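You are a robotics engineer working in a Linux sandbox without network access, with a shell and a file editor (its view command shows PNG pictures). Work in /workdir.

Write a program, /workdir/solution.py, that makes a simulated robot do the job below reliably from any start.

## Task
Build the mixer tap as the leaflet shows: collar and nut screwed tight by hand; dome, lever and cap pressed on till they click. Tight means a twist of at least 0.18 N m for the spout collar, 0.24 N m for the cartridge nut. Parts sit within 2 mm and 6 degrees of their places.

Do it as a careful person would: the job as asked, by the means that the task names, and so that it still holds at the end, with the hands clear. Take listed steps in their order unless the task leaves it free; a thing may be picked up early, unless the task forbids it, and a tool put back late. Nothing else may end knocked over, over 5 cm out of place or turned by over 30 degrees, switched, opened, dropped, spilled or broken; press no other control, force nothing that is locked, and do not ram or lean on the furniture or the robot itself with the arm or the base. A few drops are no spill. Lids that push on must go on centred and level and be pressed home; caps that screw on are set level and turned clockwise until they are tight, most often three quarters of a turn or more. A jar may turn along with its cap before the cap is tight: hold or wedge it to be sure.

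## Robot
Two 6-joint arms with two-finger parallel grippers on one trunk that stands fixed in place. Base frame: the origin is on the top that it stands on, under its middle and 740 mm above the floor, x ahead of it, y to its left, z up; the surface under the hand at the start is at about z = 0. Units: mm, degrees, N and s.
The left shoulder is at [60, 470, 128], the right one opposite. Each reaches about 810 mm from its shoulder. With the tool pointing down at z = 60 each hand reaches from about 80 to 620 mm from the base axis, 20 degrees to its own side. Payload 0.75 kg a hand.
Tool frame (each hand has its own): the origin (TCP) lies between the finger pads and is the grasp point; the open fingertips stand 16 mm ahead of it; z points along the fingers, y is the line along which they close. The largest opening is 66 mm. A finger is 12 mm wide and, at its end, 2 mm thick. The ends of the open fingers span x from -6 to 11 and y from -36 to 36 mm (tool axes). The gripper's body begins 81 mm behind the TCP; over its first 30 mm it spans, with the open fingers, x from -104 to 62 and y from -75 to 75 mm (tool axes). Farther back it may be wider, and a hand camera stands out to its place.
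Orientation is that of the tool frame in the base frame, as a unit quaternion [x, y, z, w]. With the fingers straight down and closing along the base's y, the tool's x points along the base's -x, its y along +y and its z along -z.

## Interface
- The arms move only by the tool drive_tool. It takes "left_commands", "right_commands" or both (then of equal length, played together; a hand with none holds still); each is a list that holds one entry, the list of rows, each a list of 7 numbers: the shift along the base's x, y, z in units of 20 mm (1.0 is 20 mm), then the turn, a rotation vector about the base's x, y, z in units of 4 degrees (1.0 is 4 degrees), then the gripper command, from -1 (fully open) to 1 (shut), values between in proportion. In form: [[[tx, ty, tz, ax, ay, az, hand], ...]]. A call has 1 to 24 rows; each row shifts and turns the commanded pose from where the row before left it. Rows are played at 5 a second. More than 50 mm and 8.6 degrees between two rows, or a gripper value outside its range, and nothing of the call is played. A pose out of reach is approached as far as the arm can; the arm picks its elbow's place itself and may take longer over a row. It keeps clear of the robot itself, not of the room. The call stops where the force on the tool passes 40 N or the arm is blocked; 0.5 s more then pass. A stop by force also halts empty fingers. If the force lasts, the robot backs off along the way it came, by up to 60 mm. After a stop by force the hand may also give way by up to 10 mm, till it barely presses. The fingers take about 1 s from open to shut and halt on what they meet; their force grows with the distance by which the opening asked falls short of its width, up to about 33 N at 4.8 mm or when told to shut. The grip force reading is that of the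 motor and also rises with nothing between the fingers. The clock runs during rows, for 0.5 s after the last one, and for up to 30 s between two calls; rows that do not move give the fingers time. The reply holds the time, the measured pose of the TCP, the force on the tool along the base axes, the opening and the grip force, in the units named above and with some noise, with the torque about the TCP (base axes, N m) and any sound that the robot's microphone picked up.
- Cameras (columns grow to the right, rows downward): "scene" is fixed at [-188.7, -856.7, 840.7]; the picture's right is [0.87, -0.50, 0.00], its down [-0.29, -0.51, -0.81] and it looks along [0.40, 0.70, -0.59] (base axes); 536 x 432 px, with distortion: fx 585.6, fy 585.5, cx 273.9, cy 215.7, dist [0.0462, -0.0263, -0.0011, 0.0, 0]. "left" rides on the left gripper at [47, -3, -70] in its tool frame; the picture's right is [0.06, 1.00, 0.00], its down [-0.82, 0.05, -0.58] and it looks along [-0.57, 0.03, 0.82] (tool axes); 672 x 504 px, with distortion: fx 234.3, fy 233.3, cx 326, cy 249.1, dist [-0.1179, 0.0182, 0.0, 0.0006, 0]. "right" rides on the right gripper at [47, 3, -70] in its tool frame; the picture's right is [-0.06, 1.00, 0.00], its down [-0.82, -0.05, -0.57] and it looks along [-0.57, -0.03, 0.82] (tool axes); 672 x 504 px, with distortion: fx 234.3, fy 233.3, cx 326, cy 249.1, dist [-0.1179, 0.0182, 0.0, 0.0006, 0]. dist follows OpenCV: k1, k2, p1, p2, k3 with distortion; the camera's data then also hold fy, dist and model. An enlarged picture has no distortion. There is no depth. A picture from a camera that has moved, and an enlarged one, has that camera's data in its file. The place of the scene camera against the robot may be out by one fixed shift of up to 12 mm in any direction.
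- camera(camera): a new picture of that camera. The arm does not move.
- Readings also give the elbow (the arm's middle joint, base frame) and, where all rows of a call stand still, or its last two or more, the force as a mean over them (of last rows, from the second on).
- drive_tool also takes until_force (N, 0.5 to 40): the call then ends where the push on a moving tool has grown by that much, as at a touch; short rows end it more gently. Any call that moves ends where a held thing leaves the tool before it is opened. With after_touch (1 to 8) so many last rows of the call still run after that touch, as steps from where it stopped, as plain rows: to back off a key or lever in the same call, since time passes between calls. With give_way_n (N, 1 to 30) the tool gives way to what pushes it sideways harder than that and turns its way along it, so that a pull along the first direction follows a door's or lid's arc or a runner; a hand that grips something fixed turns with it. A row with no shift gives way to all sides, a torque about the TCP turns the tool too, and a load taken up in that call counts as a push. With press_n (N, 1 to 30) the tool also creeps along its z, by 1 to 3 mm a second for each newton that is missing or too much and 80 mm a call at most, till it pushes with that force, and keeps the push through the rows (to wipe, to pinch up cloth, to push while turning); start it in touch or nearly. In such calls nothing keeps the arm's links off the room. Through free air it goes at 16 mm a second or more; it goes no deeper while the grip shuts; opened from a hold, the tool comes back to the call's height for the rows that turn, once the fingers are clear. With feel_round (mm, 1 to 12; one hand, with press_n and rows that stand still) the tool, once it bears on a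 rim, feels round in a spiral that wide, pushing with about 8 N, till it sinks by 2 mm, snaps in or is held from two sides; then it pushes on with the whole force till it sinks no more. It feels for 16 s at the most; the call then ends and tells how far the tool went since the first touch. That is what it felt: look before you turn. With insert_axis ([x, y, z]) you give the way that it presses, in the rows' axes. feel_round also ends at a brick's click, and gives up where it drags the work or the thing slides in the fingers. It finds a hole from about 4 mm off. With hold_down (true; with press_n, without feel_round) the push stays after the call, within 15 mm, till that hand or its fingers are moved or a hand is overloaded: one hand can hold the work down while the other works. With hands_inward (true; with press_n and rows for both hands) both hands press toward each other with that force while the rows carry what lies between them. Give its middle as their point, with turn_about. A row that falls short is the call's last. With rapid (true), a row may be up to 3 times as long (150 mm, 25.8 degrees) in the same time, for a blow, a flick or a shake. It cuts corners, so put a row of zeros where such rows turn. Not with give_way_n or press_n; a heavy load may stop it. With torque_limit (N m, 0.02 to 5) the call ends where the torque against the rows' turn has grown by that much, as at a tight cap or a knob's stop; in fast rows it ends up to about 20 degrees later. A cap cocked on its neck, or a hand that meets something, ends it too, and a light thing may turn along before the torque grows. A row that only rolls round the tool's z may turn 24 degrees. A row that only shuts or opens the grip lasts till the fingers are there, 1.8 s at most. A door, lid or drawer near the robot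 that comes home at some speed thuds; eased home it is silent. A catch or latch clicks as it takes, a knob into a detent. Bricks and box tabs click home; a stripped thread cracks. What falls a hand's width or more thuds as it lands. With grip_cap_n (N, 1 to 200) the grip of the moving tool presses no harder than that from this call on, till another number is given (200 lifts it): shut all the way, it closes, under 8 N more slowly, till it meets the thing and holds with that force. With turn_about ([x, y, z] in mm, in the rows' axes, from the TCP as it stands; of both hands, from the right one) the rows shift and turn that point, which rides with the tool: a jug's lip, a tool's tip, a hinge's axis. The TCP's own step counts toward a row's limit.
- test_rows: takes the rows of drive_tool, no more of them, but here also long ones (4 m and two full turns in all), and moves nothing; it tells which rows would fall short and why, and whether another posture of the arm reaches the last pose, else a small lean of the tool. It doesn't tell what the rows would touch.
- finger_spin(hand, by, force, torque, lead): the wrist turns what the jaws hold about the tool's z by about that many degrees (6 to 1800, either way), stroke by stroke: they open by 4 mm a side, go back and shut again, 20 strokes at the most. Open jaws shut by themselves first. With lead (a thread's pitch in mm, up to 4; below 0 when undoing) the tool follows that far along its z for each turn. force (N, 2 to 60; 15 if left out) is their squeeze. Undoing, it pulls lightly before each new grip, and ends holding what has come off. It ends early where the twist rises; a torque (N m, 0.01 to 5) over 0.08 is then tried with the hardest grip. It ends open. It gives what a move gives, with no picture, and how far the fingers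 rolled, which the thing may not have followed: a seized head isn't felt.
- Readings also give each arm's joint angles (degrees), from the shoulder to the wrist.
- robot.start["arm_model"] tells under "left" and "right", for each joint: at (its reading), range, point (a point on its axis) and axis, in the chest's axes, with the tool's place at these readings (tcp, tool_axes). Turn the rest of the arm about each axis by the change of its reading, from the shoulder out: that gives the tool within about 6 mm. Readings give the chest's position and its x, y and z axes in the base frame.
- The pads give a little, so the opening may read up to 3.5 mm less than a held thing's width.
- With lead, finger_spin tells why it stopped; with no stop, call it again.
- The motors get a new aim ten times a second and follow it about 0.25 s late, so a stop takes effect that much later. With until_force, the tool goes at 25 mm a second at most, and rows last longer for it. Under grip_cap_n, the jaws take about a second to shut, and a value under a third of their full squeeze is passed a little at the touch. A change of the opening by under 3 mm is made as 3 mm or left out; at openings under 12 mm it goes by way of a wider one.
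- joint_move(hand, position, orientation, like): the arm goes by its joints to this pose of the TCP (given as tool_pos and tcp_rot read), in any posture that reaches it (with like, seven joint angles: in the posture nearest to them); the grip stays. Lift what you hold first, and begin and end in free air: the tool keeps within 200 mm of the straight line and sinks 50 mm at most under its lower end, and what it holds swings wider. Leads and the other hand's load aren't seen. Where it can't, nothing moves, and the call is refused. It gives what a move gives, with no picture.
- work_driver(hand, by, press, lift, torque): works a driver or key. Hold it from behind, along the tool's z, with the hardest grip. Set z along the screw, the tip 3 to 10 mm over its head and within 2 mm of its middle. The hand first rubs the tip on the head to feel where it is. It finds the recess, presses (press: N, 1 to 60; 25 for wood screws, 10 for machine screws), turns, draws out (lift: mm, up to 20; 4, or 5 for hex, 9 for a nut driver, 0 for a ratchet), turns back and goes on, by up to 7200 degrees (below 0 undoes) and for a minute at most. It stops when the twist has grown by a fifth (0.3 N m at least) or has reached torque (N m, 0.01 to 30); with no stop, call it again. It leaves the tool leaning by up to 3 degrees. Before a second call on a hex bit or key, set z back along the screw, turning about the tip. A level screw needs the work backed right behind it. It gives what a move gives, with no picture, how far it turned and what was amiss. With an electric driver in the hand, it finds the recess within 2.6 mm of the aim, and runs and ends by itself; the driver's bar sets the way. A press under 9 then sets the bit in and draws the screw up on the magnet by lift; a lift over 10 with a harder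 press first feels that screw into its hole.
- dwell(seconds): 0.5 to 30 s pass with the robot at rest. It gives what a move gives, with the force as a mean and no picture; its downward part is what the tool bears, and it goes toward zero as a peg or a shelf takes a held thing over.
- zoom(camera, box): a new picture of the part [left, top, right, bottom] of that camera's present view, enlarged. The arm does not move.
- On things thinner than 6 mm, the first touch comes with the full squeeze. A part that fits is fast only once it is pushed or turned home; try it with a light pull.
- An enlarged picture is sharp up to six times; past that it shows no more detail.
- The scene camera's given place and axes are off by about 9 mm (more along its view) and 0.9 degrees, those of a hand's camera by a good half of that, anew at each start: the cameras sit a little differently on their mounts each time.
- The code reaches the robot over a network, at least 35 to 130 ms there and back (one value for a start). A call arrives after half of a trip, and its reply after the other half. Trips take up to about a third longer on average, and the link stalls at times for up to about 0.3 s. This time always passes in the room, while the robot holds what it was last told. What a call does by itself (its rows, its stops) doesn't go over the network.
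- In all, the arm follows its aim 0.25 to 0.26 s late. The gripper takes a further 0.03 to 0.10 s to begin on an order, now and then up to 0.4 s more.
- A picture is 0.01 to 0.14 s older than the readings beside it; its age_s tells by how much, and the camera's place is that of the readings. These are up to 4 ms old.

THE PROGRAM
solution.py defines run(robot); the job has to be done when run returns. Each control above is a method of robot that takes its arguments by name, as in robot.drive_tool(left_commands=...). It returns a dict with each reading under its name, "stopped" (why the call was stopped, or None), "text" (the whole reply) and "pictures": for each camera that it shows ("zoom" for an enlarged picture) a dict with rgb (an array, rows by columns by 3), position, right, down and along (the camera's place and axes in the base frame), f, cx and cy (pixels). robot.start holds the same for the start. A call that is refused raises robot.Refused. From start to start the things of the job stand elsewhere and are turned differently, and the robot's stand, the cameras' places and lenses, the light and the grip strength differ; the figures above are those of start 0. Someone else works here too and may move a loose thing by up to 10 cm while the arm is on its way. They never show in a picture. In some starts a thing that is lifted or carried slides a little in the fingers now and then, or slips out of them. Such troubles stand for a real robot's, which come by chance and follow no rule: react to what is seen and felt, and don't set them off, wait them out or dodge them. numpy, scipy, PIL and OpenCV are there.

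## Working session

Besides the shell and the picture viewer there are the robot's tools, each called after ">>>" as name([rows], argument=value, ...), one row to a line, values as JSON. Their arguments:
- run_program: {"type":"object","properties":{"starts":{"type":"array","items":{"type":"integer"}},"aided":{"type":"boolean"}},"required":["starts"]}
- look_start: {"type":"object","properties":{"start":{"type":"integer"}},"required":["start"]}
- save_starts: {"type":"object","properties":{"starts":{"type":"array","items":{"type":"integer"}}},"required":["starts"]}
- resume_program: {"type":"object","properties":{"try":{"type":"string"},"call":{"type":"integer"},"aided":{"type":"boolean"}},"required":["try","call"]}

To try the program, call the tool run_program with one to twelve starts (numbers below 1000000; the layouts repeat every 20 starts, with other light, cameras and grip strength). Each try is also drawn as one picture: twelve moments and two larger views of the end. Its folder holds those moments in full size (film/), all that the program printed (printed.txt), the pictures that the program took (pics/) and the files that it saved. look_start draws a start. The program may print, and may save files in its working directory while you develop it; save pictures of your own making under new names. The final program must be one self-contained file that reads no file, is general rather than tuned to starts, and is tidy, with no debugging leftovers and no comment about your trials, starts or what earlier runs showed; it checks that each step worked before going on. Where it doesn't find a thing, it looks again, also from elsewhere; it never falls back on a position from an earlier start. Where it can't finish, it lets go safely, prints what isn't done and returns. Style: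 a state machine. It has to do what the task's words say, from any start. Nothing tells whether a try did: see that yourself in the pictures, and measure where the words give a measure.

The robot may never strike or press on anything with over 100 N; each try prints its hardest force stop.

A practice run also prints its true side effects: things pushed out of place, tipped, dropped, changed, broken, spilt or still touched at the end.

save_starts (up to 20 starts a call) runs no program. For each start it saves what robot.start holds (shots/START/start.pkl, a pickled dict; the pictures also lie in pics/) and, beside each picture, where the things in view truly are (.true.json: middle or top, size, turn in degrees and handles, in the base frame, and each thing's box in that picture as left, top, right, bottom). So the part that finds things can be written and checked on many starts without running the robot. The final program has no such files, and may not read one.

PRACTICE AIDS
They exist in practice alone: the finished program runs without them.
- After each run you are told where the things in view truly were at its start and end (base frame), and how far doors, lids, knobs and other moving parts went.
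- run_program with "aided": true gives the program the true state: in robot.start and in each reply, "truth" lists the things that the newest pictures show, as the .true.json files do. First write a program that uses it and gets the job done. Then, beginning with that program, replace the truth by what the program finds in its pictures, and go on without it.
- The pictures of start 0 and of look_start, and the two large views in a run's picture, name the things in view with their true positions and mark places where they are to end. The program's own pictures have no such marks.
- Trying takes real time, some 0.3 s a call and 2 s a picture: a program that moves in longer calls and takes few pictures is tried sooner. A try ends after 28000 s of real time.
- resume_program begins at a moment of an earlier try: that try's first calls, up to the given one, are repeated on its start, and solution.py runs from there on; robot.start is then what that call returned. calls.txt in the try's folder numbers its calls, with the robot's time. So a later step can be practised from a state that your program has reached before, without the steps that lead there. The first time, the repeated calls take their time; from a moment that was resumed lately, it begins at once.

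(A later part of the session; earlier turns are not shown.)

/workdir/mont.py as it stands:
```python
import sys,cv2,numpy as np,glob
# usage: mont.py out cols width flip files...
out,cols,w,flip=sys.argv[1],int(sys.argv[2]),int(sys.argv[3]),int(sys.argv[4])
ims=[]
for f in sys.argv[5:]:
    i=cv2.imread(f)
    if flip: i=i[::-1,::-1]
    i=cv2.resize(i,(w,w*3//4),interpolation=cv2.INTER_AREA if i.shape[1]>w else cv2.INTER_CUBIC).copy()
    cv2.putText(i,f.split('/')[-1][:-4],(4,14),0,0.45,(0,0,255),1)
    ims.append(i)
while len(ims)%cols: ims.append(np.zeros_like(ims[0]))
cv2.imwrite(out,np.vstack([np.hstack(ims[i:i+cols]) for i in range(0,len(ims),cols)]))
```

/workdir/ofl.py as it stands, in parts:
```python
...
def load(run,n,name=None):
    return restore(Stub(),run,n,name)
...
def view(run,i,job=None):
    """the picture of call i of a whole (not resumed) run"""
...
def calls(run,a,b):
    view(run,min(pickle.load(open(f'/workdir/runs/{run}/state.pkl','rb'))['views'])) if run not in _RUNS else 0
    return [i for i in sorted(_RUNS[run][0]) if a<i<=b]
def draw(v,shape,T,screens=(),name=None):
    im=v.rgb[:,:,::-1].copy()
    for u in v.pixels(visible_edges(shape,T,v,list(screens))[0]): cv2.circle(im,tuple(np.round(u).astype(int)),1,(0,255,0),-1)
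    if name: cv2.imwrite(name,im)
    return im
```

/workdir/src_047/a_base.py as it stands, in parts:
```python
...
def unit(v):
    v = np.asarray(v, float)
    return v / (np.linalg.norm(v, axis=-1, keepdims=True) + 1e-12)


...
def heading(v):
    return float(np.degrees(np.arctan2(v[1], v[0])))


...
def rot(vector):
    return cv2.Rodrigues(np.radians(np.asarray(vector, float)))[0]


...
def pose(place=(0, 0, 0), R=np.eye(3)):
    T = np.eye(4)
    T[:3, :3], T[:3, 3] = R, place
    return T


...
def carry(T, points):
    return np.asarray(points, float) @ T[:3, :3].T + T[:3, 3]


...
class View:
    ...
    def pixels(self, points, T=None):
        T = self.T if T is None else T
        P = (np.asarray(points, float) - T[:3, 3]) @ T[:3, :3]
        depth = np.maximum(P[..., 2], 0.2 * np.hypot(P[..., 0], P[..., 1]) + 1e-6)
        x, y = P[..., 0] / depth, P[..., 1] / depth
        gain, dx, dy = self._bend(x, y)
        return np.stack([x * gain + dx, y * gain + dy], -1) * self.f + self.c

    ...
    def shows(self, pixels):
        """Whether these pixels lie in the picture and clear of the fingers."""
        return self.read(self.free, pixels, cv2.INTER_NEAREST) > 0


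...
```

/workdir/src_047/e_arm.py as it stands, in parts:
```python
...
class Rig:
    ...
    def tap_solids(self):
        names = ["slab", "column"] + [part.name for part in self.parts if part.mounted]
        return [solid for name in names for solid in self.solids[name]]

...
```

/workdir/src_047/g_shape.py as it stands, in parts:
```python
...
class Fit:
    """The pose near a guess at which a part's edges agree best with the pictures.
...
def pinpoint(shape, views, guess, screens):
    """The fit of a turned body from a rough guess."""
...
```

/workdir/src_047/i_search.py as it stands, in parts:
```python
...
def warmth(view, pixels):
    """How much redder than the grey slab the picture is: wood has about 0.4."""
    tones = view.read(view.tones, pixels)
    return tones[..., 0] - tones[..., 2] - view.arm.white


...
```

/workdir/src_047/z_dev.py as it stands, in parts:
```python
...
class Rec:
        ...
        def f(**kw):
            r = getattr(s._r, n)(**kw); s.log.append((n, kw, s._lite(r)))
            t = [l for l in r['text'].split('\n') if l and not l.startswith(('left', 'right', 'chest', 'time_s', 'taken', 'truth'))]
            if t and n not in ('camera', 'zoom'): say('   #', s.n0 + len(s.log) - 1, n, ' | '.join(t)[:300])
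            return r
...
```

>>> run_program(starts=[407,416,415,418,419,401,403,400,405,408,411,417], aided=true)

```text
start 407: the program ran to its end; ended at 1219 s after 694 calls; force stops 0; side effects: none; picture: runs/047_start407/film.png
truly, at the start (base frame, mm): slide ring middle [470.0, 255.0, 27.0], turned 180.0 degrees; tap spout middle [416.0, 155.0, 52.0], turned -90.0 degrees; slide ring middle [380.0, 255.0, 27.0], turned 180.0 degrees; tap cartridge middle [585.0, -49.0, 35.0], turned 137.0 degrees; spout collar middle [212.0, 221.0, 19.0], turned 177.0 degrees; cartridge nut middle [391.0, -165.0, 23.0], turned 39.0 degrees; dome cover middle [535.0, -162.0, 21.0], turned -111.0 degrees; tap lever middle [447.0, -275.0, 32.0], turned -90.0 degrees; lever cap middle [330.0, -265.0, 26.0], turned -90.0 degrees; tap body middle [370.0, -15.0, 87.0], turned -90.0 degrees; tap parts board middle [370.0, -15.0, 31.0], turned -90.0 degrees; mixer tap leaflet middle [693.0, -27.0, 133.0], turned -89.0 degrees
truly, at the end (base frame, mm): slide ring middle [371.0, -14.0, 93.0], turned 109.0 degrees; tap spout middle [297.0, -13.0, 136.0], turned -91.0 degrees; slide ring middle [370.0, -14.0, 146.0], turned 53.0 degrees; tap cartridge middle [370.0, -14.0, 157.0], turned -91.0 degrees; spout collar middle [371.0, -14.0, 156.0], turned 122.0 degrees; cartridge nut middle [371.0, -14.0, 164.0], turned 88.0 degrees; dome cover middle [371.0, -14.0, 173.0], turned -72.0 degrees; tap lever middle [329.0, -14.0, 204.0], turned -90.0 degrees; lever cap middle [370.0, -14.0, 212.0], turned -9.0 degrees; tap body middle [371.0, -14.0, 87.0], turned -90.0 degrees; tap parts board middle [370.0, -15.0, 31.0], turned -90.0 degrees; orange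 t-shirt middle [672.0, -434.0, 44.0], its own corners (two of the hem, then the upper outer ends) [[680.0, -527.0, 3.0], [654.0, -423.0, 2.0], [801.0, -514.0, 12.0], [613.0, -502.0, 1.0]], the middle of its top edge [704.0, -323.0, 5.0], 12% lying open
The tap is built.

start 416: the program ran to its end; ended at 1105 s after 593 calls; force stops 0; side effects: none; picture: runs/047_start416/film.png
truly, at the start (base frame, mm): slide ring middle [470.0, 255.0, 27.0], turned 180.0 degrees; tap spout middle [416.0, 155.0, 52.0], turned -90.0 degrees; slide ring middle [380.0, 255.0, 27.0], turned 180.0 degrees; tap cartridge middle [523.0, -182.0, 53.0], turned -78.0 degrees; spout collar middle [270.0, 193.0, 19.0], turned 12.0 degrees; cartridge nut middle [514.0, -107.0, 23.0], turned 21.0 degrees; dome cover middle [449.0, -200.0, 22.0], turned 159.0 degrees; tap lever middle [447.0, -275.0, 32.0], turned -90.0 degrees; lever cap middle [330.0, -265.0, 26.0], turned -90.0 degrees; tap body middle [370.0, -15.0, 87.0], turned -90.0 degrees; tap parts board middle [370.0, -15.0, 31.0], turned -90.0 degrees; mixer tap leaflet middle [672.0, 17.0, 133.0], turned -88.0 degrees
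truly, at the end (base frame, mm): slide ring middle [369.0, -13.0, 93.0], turned -162.0 degrees; tap spout middle [294.0, -15.0, 136.0], turned -89.0 degrees; slide ring middle [367.0, -13.0, 146.0], turned 68.0 degrees; tap cartridge middle [368.0, -14.0, 157.0], turned -91.0 degrees; spout collar middle [368.0, -13.0, 156.0], turned 65.0 degrees; cartridge nut middle [368.0, -13.0, 164.0], turned 32.0 degrees; dome cover middle [368.0, -13.0, 173.0], turned 165.0 degrees; tap lever middle [326.0, -13.0, 204.0], turned -90.0 degrees; lever cap middle [368.0, -14.0, 212.0], turned -114.0 degrees; tap body middle [368.0, -13.0, 87.0], turned -90.0 degrees; tap parts board middle [370.0, -15.0, 31.0], turned -90.0 degrees; orange t-shirt middle [672.0, -434.0, 44.0], its own corners (two of the hem, then the upper outer ends) [[680.0, -527.0, 3.0], [654.0, -423.0, 2.0], [801.0, -514.0, 12.0], [613.0, -502.0, 1.0]], the middle of its top edge [704.0, -323.0, 5.0], 12% lying open
The tap is built.

start 415: the program ran to its end; ended at 1179 s after 470 calls; force stops 0; side effects: none; picture: runs/047_start415/film.png
truly, at the start (base frame, mm): slide ring middle [470.0, 255.0, 27.0], turned 180.0 degrees; tap spout middle [416.0, 155.0, 52.0], turned -90.0 degrees; slide ring middle [380.0, 255.0, 27.0], turned 180.0 degrees; tap cartridge middle [509.0, -184.0, 54.0], turned -164.0 degrees; spout collar middle [225.0, 136.0, 19.0], turned -166.0 degrees; cartridge nut middle [406.0, -202.0, 23.0], turned -19.0 degrees; dome cover middle [509.0, -40.0, 22.0], turned -121.0 degrees; tap lever middle [447.0, -275.0, 32.0], turned -90.0 degrees; lever cap middle [330.0, -265.0, 26.0], turned -90.0 degrees; tap body middle [370.0, -15.0, 87.0],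 turned -90.0 degrees; tap parts board middle [370.0, -15.0, 31.0], turned -90.0 degrees; mixer tap leaflet middle [671.0, 13.0, 133.0], turned -90.0 degrees
truly, at the end (base frame, mm): slide ring middle [370.0, -14.0, 93.0], turned 180.0 degrees; tap spout middle [409.0, 154.0, 67.0], turned -89.0 degrees; slide ring middle [380.0, 255.0, 27.0], turned 180.0 degrees; tap cartridge middle [509.0, -184.0, 54.0], turned -164.0 degrees; spout collar middle [225.0, 136.0, 19.0], turned -166.0 degrees; cartridge nut middle [406.0, -202.0, 23.0], turned -19.0 degrees; dome cover middle [509.0, -40.0, 22.0], turned -121.0 degrees; tap lever middle [447.0, -275.0, 32.0], turned -90.0 degrees; lever cap middle [330.0, -265.0, 26.0], turned -90.0 degrees; tap body middle [370.0, -15.0, 87.0], turned -90.0 degrees; tap parts board middle [370.0, -15.0, 31.0], turned -90.0 degrees; orange t-shirt middle [672.0, -434.0, 44.0], its own corners (two of the hem, then the upper outer ends) [[680.0, -527.0, 3.0], [654.0, -423.0, 2.0], [801.0, -514.0, 12.0], [613.0, -502.0, 1.0]], the middle of its top edge [704.0, -323.0, 5.0], 12% lying open
spout, bring: the left arm stopped: stopped in row 6 (left hand): the held thing left the tool; the commanded pose is now the measured one
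spout, locate: it is not here
spout, locate: it is not here
spout, locate: it is not here
spout, locate: it is not here
spout, locate: it is not here
spout, locate: it is not here
spout, locate: it is not here
spout, locate: it is not here
spout, locate: it is not here
spout, locate: it is not here
spout, locate: it is not here
spout, locate: it is not here
spout, locate: it is not here
spout, locate: it is not here
spout, locate: it is not here
spout, locate: it is not here
spout, locate: it is not here
spout, locate: it is not here
spout, locate: it is not here
spout, locate: it is not here
spout, locate: it is not here
spout, locate: it is not here
spout, locate: it is not here
Not done: spout, upper slide ring, collar, cartridge, nut, dome, lever, cap, the spout's direction

start 418: the program ran to its end; ended at 1107 s after 622 calls; force stops 0; side effects: none; picture: runs/047_start418/film.png
truly, at the start (base frame, mm): slide ring middle [470.0, 255.0, 27.0], turned 180.0 degrees; tap spout middle [416.0, 155.0, 52.0], turned -90.0 degrees; slide ring middle [380.0, 255.0, 27.0], turned 180.0 degrees; tap cartridge middle [345.0, -213.0, 54.0], turned 178.0 degrees; spout collar middle [259.0, 189.0, 19.0], turned 28.0 degrees; cartridge nut middle [396.0, -147.0, 23.0], turned -14.0 degrees; dome cover middle [524.0, -125.0, 22.0], turned -147.0 degrees; tap lever middle [447.0, -275.0, 32.0], turned -90.0 degrees; lever cap middle [330.0, -265.0, 26.0], turned -90.0 degrees; tap body middle [370.0, -15.0, 87.0], turned -90.0 degrees; tap parts board middle [370.0, -15.0, 31.0], turned -90.0 degrees; mixer tap leaflet middle [691.0, -2.0, 133.0], turned -91.0 degrees
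truly, at the end (base frame, mm): slide ring middle [371.0, -14.0, 93.0], turned -173.0 degrees; tap spout middle [297.0, -14.0, 136.0], turned -90.0 degrees; slide ring middle [371.0, -14.0, 146.0], turned 175.0 degrees; tap cartridge middle [370.0, -15.0, 157.0], turned -92.0 degrees; spout collar middle [371.0, -15.0, 156.0], turned 83.0 degrees; cartridge nut middle [371.0, -15.0, 164.0], turned 25.0 degrees; dome cover middle [371.0, -15.0, 173.0], turned -139.0 degrees; tap lever middle [328.0, -13.0, 204.0], turned -92.0 degrees; lever cap middle [370.0, -15.0, 212.0], turned -130.0 degrees; tap body middle [371.0, -15.0, 87.0], turned -91.0 degrees; tap parts board middle [370.0, -15.0, 31.0], turned -90.0 degrees; orange t-shirt middle [672.0, -434.0, 44.0], its own corners (two of the hem, then the upper outer ends) [[680.0, -527.0, 3.0], [654.0, -423.0, 2.0], [801.0, -514.0, 12.0], [613.0, -502.0, 1.0]], the middle of its top edge [704.0, -323.0, 5.0], 12% lying open
The tap is built.

start 419: the program ran to its end; ended at 1044 s after 578 calls; force stops 0; side effects: none; picture: runs/047_start419/film.png
truly, at the start (base frame, mm): slide ring middle [470.0, 205.0, 27.0], turned 180.0 degrees; tap spout middle [416.0, 105.0, 52.0], turned -90.0 degrees; slide ring middle [380.0, 205.0, 27.0], turned 180.0 degrees; tap cartridge middle [424.0, -238.0, 54.0], turned -167.0 degrees; spout collar middle [268.0, 197.0, 19.0], turned 13.0 degrees; cartridge nut middle [507.0, -104.0, 23.0], turned -46.0 degrees; dome cover middle [498.0, -251.0, 22.0], turned -124.0 degrees; tap lever middle [447.0, -325.0, 32.0], turned -90.0 degrees; lever cap middle [330.0, -315.0, 26.0], turned -90.0 degrees; tap body middle [370.0, -65.0, 87.0],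 turned -90.0 degrees; tap parts board middle [370.0, -65.0, 31.0], turned -90.0 degrees
truly, at the end (base frame, mm): slide ring middle [369.0, -62.0, 93.0], turned 95.0 degrees; tap spout middle [295.0, -62.0, 136.0], turned -90.0 degrees; slide ring middle [368.0, -62.0, 146.0], turned 68.0 degrees; tap cartridge middle [369.0, -63.0, 157.0], turned -92.0 degrees; spout collar middle [369.0, -62.0, 156.0], turned 0.0 degrees; cartridge nut middle [369.0, -62.0, 164.0], turned -40.0 degrees; dome cover middle [369.0, -62.0, 173.0], turned -94.0 degrees; tap lever middle [327.0, -62.0, 204.0], turned -91.0 degrees; lever cap middle [369.0, -63.0, 212.0], turned -86.0 degrees; tap body middle [369.0, -62.0, 87.0], turned -90.0 degrees; tap parts board middle [370.0, -65.0, 31.0], turned -90.0 degrees; orange t-shirt middle [672.0, -484.0, 44.0], its own corners (two of the hem, then the upper outer ends) [[680.0, -577.0, 3.0], [654.0, -473.0, 2.0], [801.0, -564.0, 12.0], [613.0, -552.0, 1.0]], the middle of its top edge [704.0, -373.0, 5.0], 12% lying open
upper slide ring, examine: this one is the collar
The tap is built.

start 401: the program ran to its end; ended at 1057 s after 595 calls; force stops 0; side effects: none; picture: runs/047_start401/film.png
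truly, at the start (base frame, mm): slide ring middle [470.0, 255.0, 27.0], turned 180.0 degrees; tap spout middle [416.0, 155.0, 52.0], turned -90.0 degrees; slide ring middle [380.0, 255.0, 27.0], turned 180.0 degrees; tap cartridge middle [495.0, -1.0, 54.0], turned -107.0 degrees; spout collar middle [275.0, 241.0, 19.0], turned 136.0 degrees; cartridge nut middle [513.0, -136.0, 23.0], turned -76.0 degrees; dome cover middle [520.0, -211.0, 22.0], turned 83.0 degrees; tap lever middle [447.0, -275.0, 32.0], turned -90.0 degrees; lever cap middle [330.0, -265.0, 26.0], turned -90.0 degrees; tap body middle [370.0, -15.0, 87.0], turned -90.0 degrees; tap parts board middle [370.0, -15.0, 31.0], turned -90.0 degrees; mixer tap leaflet middle [684.0, 42.0, 133.0], turned -86.0 degrees
truly, at the end (base frame, mm): slide ring middle [368.0, -15.0, 93.0], turned -176.0 degrees; tap spout middle [294.0, -15.0, 136.0], turned -90.0 degrees; slide ring middle [367.0, -15.0, 146.0], turned 90.0 degrees; tap cartridge middle [368.0, -16.0, 157.0], turned -91.0 degrees; spout collar middle [368.0, -15.0, 156.0], turned -179.0 degrees; cartridge nut middle [368.0, -15.0, 164.0], turned -79.0 degrees; dome cover middle [368.0, -15.0, 173.0], turned 98.0 degrees; tap lever middle [326.0, -15.0, 204.0], turned -91.0 degrees; lever cap middle [368.0, -16.0, 212.0], turned -128.0 degrees; tap body middle [368.0, -15.0, 87.0], turned -91.0 degrees; tap parts board middle [370.0, -15.0, 31.0], turned -90.0 degrees; orange t-shirt middle [672.0, -434.0, 44.0], its own corners (two of the hem, then the upper outer ends) [[680.0, -527.0, 3.0], [654.0, -423.0, 2.0], [801.0, -514.0, 12.0], [613.0, -502.0, 1.0]], the middle of its top edge [704.0, -323.0, 5.0], 12% lying open
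The tap is built.

start 403: the program ran to its end; ended at 341 s after 170 calls; force stops 0; side effects: none; picture: runs/047_start403/film.png
truly, at the start (base frame, mm): slide ring middle [470.0, 205.0, 27.0], turned 180.0 degrees; tap spout middle [416.0, 105.0, 52.0], turned -90.0 degrees; slide ring middle [380.0, 205.0, 27.0], turned 180.0 degrees; tap cartridge middle [516.0, -16.0, 54.0], turned 54.0 degrees; spout collar middle [260.0, 177.0, 19.0], turned -70.0 degrees; cartridge nut middle [420.0, -225.0, 23.0], turned -90.0 degrees; dome cover middle [535.0, -211.0, 21.0], turned 164.0 degrees; tap lever middle [447.0, -325.0, 32.0], turned -90.0 degrees; lever cap middle [330.0, -315.0, 26.0], turned -90.0 degrees; tap body middle [370.0, -65.0, 87.0], turned -90.0 degrees; tap parts board middle [370.0, -65.0, 31.0], turned -90.0 degrees; mixer tap leaflet middle [680.0, -92.0, 133.0], turned -91.0 degrees
truly, at the end (base frame, mm): slide ring middle [369.0, -65.0, 93.0], turned 105.0 degrees; tap spout middle [398.0, 70.0, 32.0], turned -20.0 degrees; slide ring middle [380.0, 205.0, 27.0], turned -180.0 degrees; tap cartridge middle [516.0, -16.0, 54.0], turned 54.0 degrees; spout collar middle [260.0, 177.0, 19.0], turned -70.0 degrees; cartridge nut middle [420.0, -225.0, 23.0], turned -90.0 degrees; dome cover middle [535.0, -211.0, 21.0], turned 164.0 degrees; tap lever middle [447.0, -325.0, 32.0], turned -90.0 degrees; lever cap middle [330.0, -315.0, 26.0], turned -90.0 degrees; tap body middle [369.0, -65.0, 87.0], turned -90.0 degrees; tap parts board middle [370.0, -65.0, 31.0], turned -90.0 degrees; orange t-shirt middle [672.0, -484.0, 44.0], its own corners (two of the hem, then the upper outer ends) [[680.0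, -577.0, 3.0], [654.0, -473.0, 2.0], [801.0, -564.0, 12.0], [613.0, -552.0, 1.0]], the middle of its top edge [704.0, -373.0, 5.0], 12% lying open
spout, lay_down: there is no place to lay it down
spout, lay_down: there is no place to lay it down
spout, lay_down: there is no place to lay it down
spout, lay_down: there is no place to lay it down
spout, lay_down: there is no place to lay it down
spout, lay_down: there is no place to lay it down
spout, lay_down: there is no place to lay it down
spout, lay_down: there is no place to lay it down
spout, lay_down: there is no place to lay it down
spout, lay_down: there is no place to lay it down
spout, lay_down: there is no place to lay it down
spout, lay_down: there is no place to lay it down
spout, lay_down: there is no place to lay it down
spout, lay_down: there is no place to lay it down
spout, lay_down: there is no place to lay it down
spout, lay_down: there is no place to lay it down
spout, lay_down: there is no place to lay it down
spout, lay_down: there is no place to lay it down
spout, lay_down: there is no place to lay it down
spout, lay_down: there is no place to lay it down
spout, lay_down: there is no place to lay it down
spout, lay_down: there is no place to lay it down
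spout, lay_down: there is no place to lay it down
spout, lay_down: there is no place to lay it down
spout, lay_down: there is no place to lay it down
spout, lay_down: there is no place to lay it down
Not done: spout, upper slide ring, collar, cartridge, nut, dome, lever, cap, the spout's direction

start 400: the program ran to its end; ended at 1066 s after 592 calls; force stops 0; side effects: none; picture: runs/047_start400/film.png
truly, at the start (base frame, mm): slide ring middle [470.0, 255.0, 27.0], turned 180.0 degrees; tap spout middle [416.0, 155.0, 52.0], turned -90.0 degrees; slide ring middle [380.0, 255.0, 27.0], turned 180.0 degrees; tap cartridge middle [479.0, -133.0, 54.0], turned 5.0 degrees; spout collar middle [261.0, 224.0, 19.0], turned 115.0 degrees; cartridge nut middle [420.0, -175.0, 23.0], turned -90.0 degrees; dome cover middle [488.0, -208.0, 22.0], turned -101.0 degrees; tap lever middle [447.0, -275.0, 32.0], turned -90.0 degrees; lever cap middle [330.0, -265.0, 26.0], turned -90.0 degrees; tap body middle [370.0, -15.0, 87.0], turned -90.0 degrees; tap parts board middle [370.0, -15.0, 31.0], turned -90.0 degrees; mixer tap leaflet middle [672.0, -90.0, 133.0], turned -93.0 degrees
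truly, at the end (base frame, mm): slide ring middle [369.0, -13.0, 93.0], turned 106.0 degrees; tap spout middle [294.0, -13.0, 136.0], turned -90.0 degrees; slide ring middle [368.0, -13.0, 146.0], turned 67.0 degrees; tap cartridge middle [368.0, -13.0, 157.0], turned -93.0 degrees; spout collar middle [369.0, -13.0, 156.0], turned 43.0 degrees; cartridge nut middle [369.0, -13.0, 164.0], turned -113.0 degrees; dome cover middle [369.0, -13.0, 173.0], turned -90.0 degrees; tap lever middle [327.0, -12.0, 204.0], turned -91.0 degrees; lever cap middle [368.0, -13.0, 212.0], turned -18.0 degrees; tap body middle [369.0, -13.0, 87.0], turned -90.0 degrees; tap parts board middle [370.0, -15.0, 31.0], turned -90.0 degrees; orange t-shirt middle [672.0, -434.0, 44.0], its own corners (two of the hem, then the upper outer ends) [[680.0, -527.0, 3.0], [654.0, -423.0, 2.0], [801.0, -514.0, 12.0], [613.0, -502.0, 1.0]], the middle of its top edge [704.0, -323.0, 5.0], 12% lying open
The tap is built.

start 405: the program ran to its end; ended at 1685 s after 855 calls; force stops 0; side effects: none; picture: runs/047_start405/film.png
truly, at the start (base frame, mm): slide ring middle [470.0, 205.0, 27.0], turned 180.0 degrees; tap spout middle [416.0, 105.0, 52.0], turned -90.0 degrees; slide ring middle [380.0, 205.0, 27.0], turned 180.0 degrees; tap cartridge middle [596.0, -263.0, 17.0], turned 91.0 degrees; spout collar middle [170.0, 71.0, 7.0], turned -57.0 degrees; cartridge nut middle [510.0, -129.0, 23.0], turned -177.0 degrees; dome cover middle [399.0, -193.0, 22.0], turned -83.0 degrees; tap lever middle [447.0, -325.0, 32.0], turned -90.0 degrees; lever cap middle [330.0, -315.0, 26.0], turned -90.0 degrees; tap body middle [370.0, -65.0, 87.0], turned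 -90.0 degrees; tap parts board middle [370.0, -65.0, 31.0], turned -90.0 degrees; mixer tap leaflet middle [694.0, 30.0, 133.0], turned -96.0 degrees
truly, at the end (base frame, mm): tap spout middle [294.0, -61.0, 136.0], turned -93.0 degrees; tap cartridge middle [368.0, -65.0, 157.0], turned -91.0 degrees; spout collar middle [368.0, -65.0, 156.0], turned -114.0 degrees; cartridge nut middle [368.0, -65.0, 164.0], turned -176.0 degrees; dome cover middle [368.0, -65.0, 173.0], turned -78.0 degrees; tap lever middle [326.0, -64.0, 204.0], turned -91.0 degrees; lever cap middle [368.0, -65.0, 212.0], turned -100.0 degrees; tap body middle [368.0, -65.0, 87.0], turned -91.0 degrees; tap parts board middle [370.0, -64.0, 31.0], turned -90.0 degrees; orange t-shirt middle [672.0, -484.0, 44.0], its own corners (two of the hem, then the upper outer ends) [[680.0, -577.0, 3.0], [654.0, -473.0, 2.0], [801.0, -564.0, 12.0], [613.0, -552.0, 1.0]], the middle of its top edge [704.0, -373.0, 5.0], 12% lying open
upper slide ring, insert: it has caught at the rim
collar, grasp: it no longer lies as it did
collar, examine: it is not where it was seen
cartridge, grasp: the right arm stopped: stopped in row 10 (right hand): the held thing left the tool; the commanded pose is now the measured one
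cartridge, bring: the right arm stopped: stopped in row 11 (right hand): the held thing left the tool; the commanded pose is now the measured one
dome, locate: it is not here
dome, examine: it is not where it was seen
dome, examine: it is not where it was seen
The tap is built.

start 408: the program ran to its end; ended at 1347 s after 719 calls; force stops 0; side effects: none; picture: runs/047_start408/film.png
truly, at the start (base frame, mm): slide ring middle [470.0, 255.0, 27.0], turned 180.0 degrees; tap spout middle [416.0, 155.0, 52.0], turned -90.0 degrees; slide ring middle [380.0, 255.0, 27.0], turned 180.0 degrees; tap cartridge middle [551.0, 23.0, 17.0], turned 5.0 degrees; spout collar middle [187.0, 201.0, 13.0], turned 60.0 degrees; cartridge nut middle [383.0, -160.0, 23.0], turned 69.0 degrees; dome cover middle [524.0, -124.0, 22.0], turned -78.0 degrees; tap lever middle [447.0, -275.0, 32.0], turned -90.0 degrees; lever cap middle [330.0, -265.0, 26.0], turned -90.0 degrees; tap body middle [370.0, -15.0, 87.0], turned -90.0 degrees; tap parts board middle [370.0, -15.0, 31.0], turned -90.0 degrees; mixer tap leaflet middle [690.0, -15.0, 133.0], turned -90.0 degrees
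truly, at the end (base frame, mm): slide ring middle [370.0, -15.0, 93.0], turned 108.0 degrees; tap spout middle [295.0, -14.0, 136.0], turned -91.0 degrees; slide ring middle [369.0, -15.0, 146.0], turned 54.0 degrees; tap cartridge middle [369.0, -15.0, 157.0], turned -89.0 degrees; spout collar middle [369.0, -15.0, 156.0], turned 166.0 degrees; cartridge nut middle [369.0, -15.0, 164.0], turned 104.0 degrees; dome cover middle [369.0, -15.0, 173.0], turned -48.0 degrees; tap lever middle [327.0, -15.0, 204.0], turned -90.0 degrees; lever cap middle [369.0, -15.0, 212.0], turned -19.0 degrees; tap body middle [369.0, -15.0, 87.0], turned -91.0 degrees; tap parts board middle [370.0, -15.0, 31.0], turned -90.0 degrees; orange t-shirt middle [672.0, -434.0, 44.0], its own corners (two of the hem, then the upper outer ends) [[680.0, -527.0, 3.0], [654.0, -423.0, 2.0], [801.0, -514.0, 12.0], [613.0, -502.0, 1.0]], the middle of its top edge [704.0, -323.0, 5.0], 12% lying open
nut, bring: the right arm stopped: stopped in row 12 (right hand): the held thing left the tool; the commanded pose is now the measured one
The tap is built.

start 411: the program ran to its end; ended at 1187 s after 653 calls; force stops 0; side effects: none; picture: runs/047_start411/film.png
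truly, at the start (base frame, mm): slide ring middle [470.0, 255.0, 27.0], turned 180.0 degrees; tap spout middle [416.0, 155.0, 52.0], turned -90.0 degrees; slide ring middle [380.0, 255.0, 27.0], turned 180.0 degrees; tap cartridge middle [340.0, -175.0, 56.0], turned -90.0 degrees; spout collar middle [285.0, 258.0, 19.0], turned 78.0 degrees; cartridge nut middle [469.0, -146.0, 23.0], turned 95.0 degrees; dome cover middle [525.0, -44.0, 22.0], turned 72.0 degrees; tap lever middle [601.0, -277.0, 11.0], turned 104.0 degrees; lever cap middle [330.0, -265.0, 26.0], turned -90.0 degrees; tap body middle [370.0, -15.0, 87.0], turned -90.0 degrees; tap parts board middle [370.0, -15.0, 31.0], turned -90.0 degrees; mixer tap leaflet middle [687.0, -1.0, 133.0], turned -88.0 degrees
truly, at the end (base frame, mm): slide ring middle [370.0, -14.0, 93.0], turned -167.0 degrees; tap spout middle [296.0, -14.0, 136.0], turned -90.0 degrees; slide ring middle [370.0, -14.0, 146.0], turned 178.0 degrees; tap cartridge middle [369.0, -15.0, 157.0], turned -90.0 degrees; spout collar middle [370.0, -15.0, 156.0], turned 120.0 degrees; cartridge nut middle [370.0, -15.0, 164.0], turned 133.0 degrees; dome cover middle [370.0, -15.0, 173.0], turned 85.0 degrees; tap lever middle [328.0, -15.0, 204.0], turned -90.0 degrees; lever cap middle [369.0, -15.0, 212.0], turned -18.0 degrees; tap body middle [370.0, -15.0, 87.0], turned -91.0 degrees; tap parts board middle [370.0, -15.0, 31.0], turned -90.0 degrees; orange t-shirt middle [672.0, -434.0, 44.0], its own corners (two of the hem, then the upper outer ends) [[680.0, -527.0, 3.0], [654.0, -423.0, 2.0], [801.0, -514.0, 12.0], [613.0, -502.0, 1.0]], the middle of its top edge [704.0, -323.0, 5.0], 12% lying open
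The tap is built.

start 417: the program ran to its end; ended at 1206 s after 677 calls; force stops 0; side effects: none; picture: runs/047_start417/film.png
truly, at the start (base frame, mm): slide ring middle [470.0, 205.0, 27.0], turned 180.0 degrees; tap spout middle [416.0, 105.0, 52.0], turned -90.0 degrees; slide ring middle [380.0, 205.0, 27.0], turned 180.0 degrees; tap cartridge middle [619.0, -202.0, 18.0], turned 85.0 degrees; spout collar middle [186.0, 125.0, 13.0], turned -111.0 degrees; cartridge nut middle [413.0, -270.0, 23.0], turned 174.0 degrees; dome cover middle [508.0, -120.0, 22.0], turned -14.0 degrees; tap lever middle [447.0, -325.0, 32.0], turned -90.0 degrees; lever cap middle [330.0, -315.0, 26.0], turned -90.0 degrees; tap body middle [370.0, -65.0, 87.0], turned -90.0 degrees; tap parts board middle [370.0, -65.0, 31.0], turned -90.0 degrees; mixer tap leaflet middle [683.0, 50.0, 133.0], turned -85.0 degrees
truly, at the end (base frame, mm): slide ring middle [369.0, -65.0, 93.0], turned -163.0 degrees; tap spout middle [294.0, -64.0, 136.0], turned -90.0 degrees; slide ring middle [368.0, -65.0, 146.0], turned -158.0 degrees; tap cartridge middle [368.0, -65.0, 157.0], turned -89.0 degrees; spout collar middle [368.0, -65.0, 156.0], turned -179.0 degrees; cartridge nut middle [368.0, -65.0, 164.0], turned 173.0 degrees; dome cover middle [368.0, -65.0, 173.0], turned -6.0 degrees; tap lever middle [326.0, -65.0, 204.0], turned -91.0 degrees; lever cap middle [368.0, -65.0, 212.0], turned -71.0 degrees; tap body middle [368.0, -65.0, 87.0], turned -91.0 degrees; tap parts board middle [370.0, -65.0, 31.0], turned -90.0 degrees; orange t-shirt middle [672.0, -484.0, 44.0], its own corners (two of the hem, then the upper outer ends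) [[680.0, -577.0, 3.0], [654.0, -473.0, 2.0], [801.0, -564.0, 12.0], [613.0, -552.0, 1.0]], the middle of its top edge [704.0, -373.0, 5.0], 12% lying open
cartridge, insert: it has caught at the rim
The tap is built.
```

```bash
cd /workdir; sed -n '/STATE examine spout/,$p' runs/047_start403/log.txt | grep -v "miss \[" | head -40 | cut -c1-170; echo; sed -n '/STATE examine spout/,$p' runs/047_start415/log.txt | grep -v "miss \[" | head -64 | cut -c1-200
```

```text
STATE examine spout left call 95 t 208.5 real 351
   examined 0.49 634 [-1.44 -0.27  2.34 -2.31 -1.69 91.29]
   part [121.26 169.55  14.34] tilt 2.6 yaw 93.3 truth d [-77.6  73.7  -4.7] tilt 2 yaw 0.0 open 66.1
STATE grasp spout left call 98 t 212.8 real 358
   plan left yaw 12 lean 42 pad [-0.   0.  42.5]
   refit spout 0.47 576 [-0.39 -0.64 -0.59 -0.13  2.76  2.81]
   anew 0.52 499 [ -0.36  -0.58  -0.67   1.86   1.66 -92.35]
   at part [ 0.4  -0.18  1.42  0.3  -0.31  0.14] [-0.4  0.2  0.9]
   refit spout 0.55 354 [ 4.52  0.63 -0.65  0.94 -6.92 -0.3 ]
   part [121.82 169.41  66.97] tilt 6.2 yaw 0.6 truth d [-0.2  0.4  0.3] tilt 7 yaw 1.0 open 50.9
STATE bring spout left call 111 t 238.7 real 401
   setting inf 6
STATE lay_down spout left call 111 t 238.7 real 401
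SETBACK spout lay_down there is no place to lay it down 
STATE recover spout left call 111 t 238.7 real 404
   refit spout 0.55 352 [-0.19 -0.33  1.22  0.15 -0.32 -0.5 ]
   part [121.63 169.08  68.19] tilt 6.6 yaw 0.1 truth d [0.2 0.2 0.5] tilt 7 yaw 0.0 open 50.9
STATE bring spout left call 113 t 238.7 real 412
   setting inf 6
STATE lay_down spout left call 113 t 238.7 real 412
SETBACK spout lay_down there is no place to lay it down 
STATE recover spout left call 113 t 238.7 real 415
   refit spout 0.55 358 [ 0.32 -0.35  1.37 -0.24  0.03  0.11]
   part [121.95 168.73  69.56] tilt 6.5 yaw 0.2 truth d [-0.2  0.5  0.1] tilt 7 yaw 0.0 open 50.9
STATE bring spout left call 115 t 238.7 real 421
   setting inf 6
STATE lay_down spout left call 115 t 238.7 real 421
SETBACK spout lay_down there is no place to lay it down 
STATE recover spout left call 115 t 238.7 real 425
   refit spout 0.55 365 [ 0.28 -0.2   1.13 -0.19 -0.42 -0.44]
   part [122.23 168.53  70.69] tilt 6.9 yaw -0.2 truth d [-0.2  0.   0.6] tilt 7 yaw 0.0 open 50.9
STATE bring spout left call 117 t 238.7 real 432
   setting inf 6
STATE lay_down spout left call 117 t 238.7 real 432
SETBACK spout lay_down there is no place to lay it down 
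STATE recover spout left call 117 t 238.7 real 434
   refit spout 0.54 371 [-0.05  0.06  0.99  0.4   0.31  0.43]
   part [122.18 168.59  71.68] tilt 6.6 yaw 0.2 truth d [-0.3  0.8  0.2] tilt 7 yaw 0.0 open 50.9
STATE bring spout left call 119 t 238.7 real 440
   setting inf 6

STATE examine spout left call 94 t 204.2 real 349
   examined 0.53 608 [-0.59 -1.36  1.83  0.52 -1.16 -2.69]
   part [120.01 170.42  13.83] tilt 1.3 yaw -0.7 truth d [ 0.4 -1.  -2.1] tilt 2 yaw 0.0 open 66.0
STATE grasp spout left call 97 t 209.5 real 357
   plan left yaw -97 lean 34 pad [-0.   0.  42.5]
   refit spout 0.56 611 [ 0.26  0.31 -0.    0.25 -0.12 -0.46]
   at part [ 0.03  0.1   0.07 -0.4   0.04 -0.07] [0.1 0.7 0.6]
   refit spout 0.61 366 [ 0.63 -1.19 -1.65 -1.    0.2   0.92]
   part [121.24 170.18  65.49] tilt 0.9 yaw -0.9 truth d [-0.  -0.1  0.8] tilt 1 yaw -1.0 open 51.2
STATE bring spout left call 109 t 231.5 real 393
   setting 0.7 6
   # 110 drive_tool stopped in row 6 (left hand): the held thing left the tool; the commanded pose is now the measured one
SETBACK spout bring the left arm stopped: stopped in row 6 (left hand): the held thing left the tool; the commanded pose is now the measured one 
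STATE recover spout left call 110 t 235.7 real 399
STATE scan spout left call 112 t 239.2 real 401
    runners cartridge [(0.55, [137.0, -169.0, 56.0], 13), (0.25, [139.0, -171.0, 57.0], 25), (0.17, [137.0, -169.0, 55.0], 38)]
    runners nut [(0.61, [37.0, -187.0, 23.0], 0), (0.16, [223.0, -409.0, 11.0], 0), (0.15, [223.0, -385.0, 14.0], 13)]
    runners cap [(0.91, [-41.0, -250.0, 27.0], 0), (0.41, [-34.0, -161.0, 17.0], 0), (0.36, [-52.0, 166.0, 27.0], 0)]
    runners upper slide ring [(0.97, [10.0, 271.0, 27.0], 0), (0.84, [-146.0, 149.0, 17.0], 0), (0.5, [148.0, -19.0, 15.0], 0)]
    runners dome [(0.82, [139.0, -25.0, 22.0], 0), (0.47, [-146.0, 160.0, 32.0], 25), (0.44, [-139.0, 152.0, 32.0], 25)]
    runners collar [(0.9, [-145.0, 151.0, 19.0], 0), (0.37, [-29.0, -160.0, 19.0], 0), (0.28, [125.0, -268.0, 24.0], 13)]
    runners lever [(0.76, [78.0, -260.0, 33.0], 0), (0.13, [162.0, -172.0, 16.0], 13), (0.05, [-4.0, 172.0, 38.0], 25)]
    runners spout [(0.01, [294.0, -423.0, -2.0], 50), (-0.02, [145.0, -176.0, -10.0], 50), (-0.04, [160.0, -163.0, 12.0], 50)]
STATE choose spout left call 135 t 282.8 real 462
STATE examine spout left call 135 t 282.8 real 462
STATE locate spout left call 135 t 282.8 real 462
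    runners spout [(0.15, [32.0, 171.0, 73.0], 25), (0.02, [48.0, 171.0, 88.0], 0), (-0.0, [140.0, 117.0, 24.0], 125)]
    sides [121. 174.  72.] 16 [(0.23, 835), (0.28, 676), (0.26, 701)]
    sides [121. 180.  70.] 7 [(0.22, 753), (0.32, 682), (0.25, 700)]
    sides [123. 161.  79.] 128 [(0.2, 622), (0.29, 644), (0.29, 699)]
    sides [113. 158.  80.] 62 [(0.25, 667), (0.31, 676), (0.29, 517)]
    sides [121. 176.  82.] 48 [(0.25, 728), (0.33, 709), (0.28, 805)]
    sides [122. 174.  81.] 133 [(0.2, 728), (0.3, 677), (0.32, 714)]
    sides [122. 165.  81.] 52 [(0.23, 684), (0.33, 472), (0.39, 390)]
    sides [132. 165.  73.] 80 [(0.29, 459), (0.25, 489), (0.26, 591)]
    sides [123. 165.  86.] 126 [(0.2, 635), (0.25, 576), (0.24, 567)]
   located 0.29 [-15.41  -6.45  23.73   9.08  52.57  17.37] [(np.float64(0.15), array([105., 150.,  79.])), (np.float64(0.02), array([121., 179.,  70.]))]
SETBACK spout locate it is not here 
STATE recover spout left call 146 t 322.1 real 550
STATE examine spout left call 148 t 352.8 real 567
STATE locate spout left call 148 t 352.8 real 567
    runners spout [(0.03, [135.0, 209.0, 60.0], 125), (-0.0, [41.0, 242.0, 79.0], 87), (-0.03, [-170.0, 214.0, 39.0], 87)]
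    sides [-30. 161.  37.] 5 [(0.22, 855), (0.2, 815), (0.2, 694)]
    sides [-30. 162.  35.] 174 [(0.2, 681), (0.14, 659), (0.19, 651)]
   located 0.2 [  1.6   -1.61   1.71   6.34   3.87 179.61] [(np.float64(0.03), array([ 88., 266.,  46.])), (np.float64(-0.0), array([ 98., 271.,  39.]))]
SETBACK spout locate it is not here 
STATE recover spout left call 158 t 371.2 real 595
STATE examine spout left call 160 t 383.4 real 602
STATE locate spout left call 160 t 383.4 real 602
    runners spout [(0.01, [125.0, 334.0, 8.0], 75), (-0.03, [211.0, 291.0, 6.0], 87), (-0.04, [136.0, 192.0, 81.0], 112)]
    sides [174. 314.  37.] 4 [(0.1, 743), (0.12, 832), (0.11, 843)]
    sides [175. 313.  35.] 177 [(0.16, 635), (0.13, 641), (0.13, 594)]
   located 0.14 [   3.21   -0.17   48.21  -92.8  -153.41    6.41] [(np.float64(0.01), array([109., 269.,  43.])), (np.float64(-0.03), array([188., 221.,  27.]))]
SETBACK spout locate it is not here 
STATE recover spout left call 170 t 400.6 real 630
STATE examine spout left call 172 t 412.9 real 636
STATE locate spout left call 172 t 412.9 real 636
    runners spout [(0.06, [57.0, 171.0, 70.0], 75), (-0.01, [211.0, 122.0, 14.0], 100), (-0.04, [143.0, 155.0, 71.0], 125)]
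    sides [ 82. 154.  38.] 6 [(0.14, 803), (0.17, 712), (0.21, 681)]
    sides [ 83. 155.  40.] 167 [(0.18, 677), (0.21, 544), (0.21, 568)]
   located 0.2 [  4.72   8.41  50.27 170.86  -6.35 -11.94] [(np.float64(0.06), array([-13., 182.,  43.])), (np.float64(-0.01), array([196., 194.,  30.]))]
SETBACK spout locate it is not here 
STATE recover spout left call 182 t 430.9 real 664
STATE examine spout left call 184 t 442.9 real 670
```

```bash
cd /workdir && export OMP_NUM_THREADS=1 OPENBLAS_NUM_THREADS=1 && python - <<'E'
from ofl import *
fs=[view('047_start403',i).file for i in calls('047_start403',95,111)]
print(len(fs))
fs=fs[:6]+[view('047_start415',i).file for i in calls('047_start415',135,146)]
os.system('python mont.py v/m.png 6 330 1 '+' '.join(fs))
log=pickle.load(open('runs/047_start415/log.pkl','rb'))
print([t for t in log[146][2].get('truth') or [] if t['name']=='tap spout'], [t for t in log[145][2].get('truth') or [] if t['name']=='tap spout'])
E
sed -n 1,14p runs/047_start403/log.txt | cut -c1-170
```

```text
6
[{'name': 'tap spout', 'centre': [409.0, 154.0, 67.0], 'size': [52.0, 200.0, 84.0], 'yaw': -89.0, 'tilt': 37, 'foot_top_z': [-27.0, 162.0]}] [{'name': 'tap spout', 'centre': [409.0, 154.0, 67.0], 'size': [52.0, 200.0, 84.0], 'yaw': -89.0, 'tilt': 37, 'foot_top_z': [-27.0, 162.0]}]
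STATE survey lower slide ring left call 0 t 0.0 real 0
STATE scan lower slide ring left call 32 t 73.5 real 90
    runners cartridge [(0.39, [145.0, 48.0, 56.0], 13), (0.21, [160.0, 32.0, 28.0], 100), (0.17, [157.0, 31.0, 43.0], 63)]
    runners nut [(0.59, [49.0, -160.0, 23.0], 0), (0.16, [212.0, -394.0, 11.0], 0), (0.13, [311.0, -367.0, 11.0], 0)]
    runners cap [(0.87, [-41.0, -250.0, 27.0], 0), (0.44, [-35.0, -163.0, 17.0], 0), (0.37, [91.0, -260.0, 27.0], 0)]
    runners spout [(0.73, [49.0, 168.0, 54.0], 0), (0.25, [47.0, 183.0, 86.0], 25), (0.14, [-133.0, 169.0, 54.0], 0)]
    runners lower slide ring [(0.97, [100.0, 271.0, 27.0], 0), (0.94, [10.0, 269.0, 27.0], 0), (0.88, [-109.0, 242.0, 25.0], 0)]
    runners upper slide ring [(0.94, [10.0, 269.0, 27.0], 0), (0.88, [-109.0, 242.0, 25.0], 0), (0.5, [166.0, -146.0, 15.0], 0)]
    runners dome [(0.62, [166.0, -146.0, 20.0], 25), (0.43, [128.0, -262.0, 22.0], 0), (0.42, [-112.0, 248.0, 32.0], 25)]
    runners collar [(0.89, [-109.0, 242.0, 19.0], 0), (0.39, [-31.0, -160.0, 19.0], 0), (0.28, [125.0, -266.0, 24.0], 13)]
    runners lever [(0.7, [78.0, -260.0, 33.0], 0), (0.21, [171.0, 44.0, 16.0], 13), (0.06, [-206.0, -341.0, 21.0], 0)]
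    runners nest [(0.59, [-29.0, -158.0, 16.0], 0), (0.19, [158.0, 158.0, 16.0], 0), (0.16, [-143.0, 380.0, 16.0], 0)]
STATE choose lower slide ring left call 53 t 120.9 real 251
STATE examine lower slide ring left call 53 t 120.9 real 251
```

View /workdir/v/m.png

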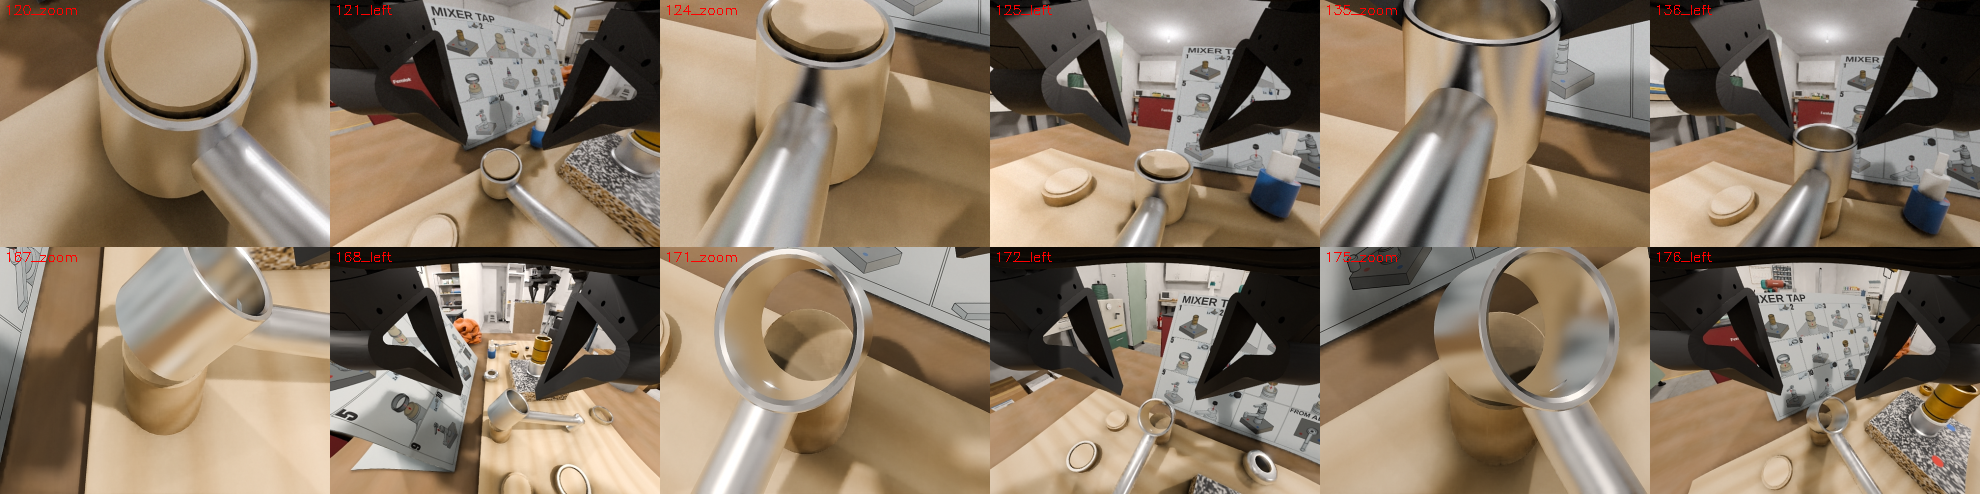

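```bash
cd /workdir && export OMP_NUM_THREADS=1 OPENBLAS_NUM_THREADS=1 && cat > t77.py <<'E'
from ofl import *
run='047_start403'
job,state=load(run,95,'examine'); rig,part=job.rig,job.part
ids=calls(run,95,98); views=[view(run,i,job) for i in ids]; print(ids, part.T[:3,3], heading(part.T[:3,0]))
fit=pinpoint(part.shape,views[:1],part.T,rig.tap_solids())
shape=part.shape; T=fit.T; v=views[1]
bar=shape.extras[0]
line=carry(bar.T,np.outer(np.linspace(-0.7,0.7,12),bar.half[1]*Z))
poses=[T@pose(R=rot(a*Z)) for a in range(0,360,2)]; points=np.array([carry(P,line) for P in poses])
aside=17*unit(np.cross(points[:,-1:]-points[:,:1],points-v.eye))
l,m,r=(warmth(v,v.pixels(points+s*aside)) for s in (-1,0,1)); sh=v.shows(v.pixels(points))
mer=(np.clip(np.minimum(l,r)-m,-0.1,0.3)*sh).mean(1)
print(heading(T[:3,0]),[(2*k,round(mer[k],2),int(sh[k].sum())) for k in list(range(-4,5))+list(range(43,50))])
print(l[0],m[0],r[0],sep='\n')
for a in (0,92): f=Fit(shape,views,poses[a//2],(0.7,0.7,0.7,1.5,1.5,3),rig.tap_solids()); print(a,f.score,f.count)
im=draw(v,shape,poses[0]); im[v.free==0]//=2; cv2.imwrite('v/m.png',im[::-1,::-1])
E
python t77.py; grep -h "spout.*left the tool\|spout.*slipped" runs/0[34]*/printed.txt | wc -l; for p in "slide ring" collar cartridge nut dome lever cap; do echo $p $(grep -h "^[a-z ]*$p,.*\(left the tool\|slipped\)" runs/0[34]*/printed.txt | wc -l); done; ls -d runs/0[34]* | wc -l
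```

```text
[97, 98] [122.7  169.81  12.  ] 1.9756580635630876
1.9700042337047536 [(-8, np.float32(0.01), 6), (-6, np.float32(0.05), 7), (-4, np.float32(0.06), 7), (-2, np.float32(0.08), 7), (0, np.float32(0.1), 8), (2, np.float32(0.11), 8), (4, np.float32(0.1), 9), (6, np.float32(0.05), 9), (8, np.float32(-0.02), 10), (86, np.float32(0.01), 4), (88, np.float32(0.03), 5), (90, np.float32(0.04), 5), (92, np.float32(0.08), 6), (94, np.float32(0.11), 7), (96, np.float32(0.12), 9), (98, np.float32(0.1), 10)]
[ 0.39  0.38  0.34  0.18  0.15  0.2  -0.06 -0.06 -0.06 -0.06 -0.06 -0.06]
[-0.03 -0.03 -0.02 -0.04 -0.03 -0.03 -0.02 -0.03 -0.06 -0.06 -0.06 -0.06]
[ 0.21  0.19  0.15  0.2   0.16  0.2   0.24  0.17  0.17  0.26 -0.06 -0.06]
0 0.5100499801099418 622
92 0.48824597148269583 633
7
slide ring 3
collar 6
cartridge 5
nut 2
dome 5
lever 9
cap 4
150
```

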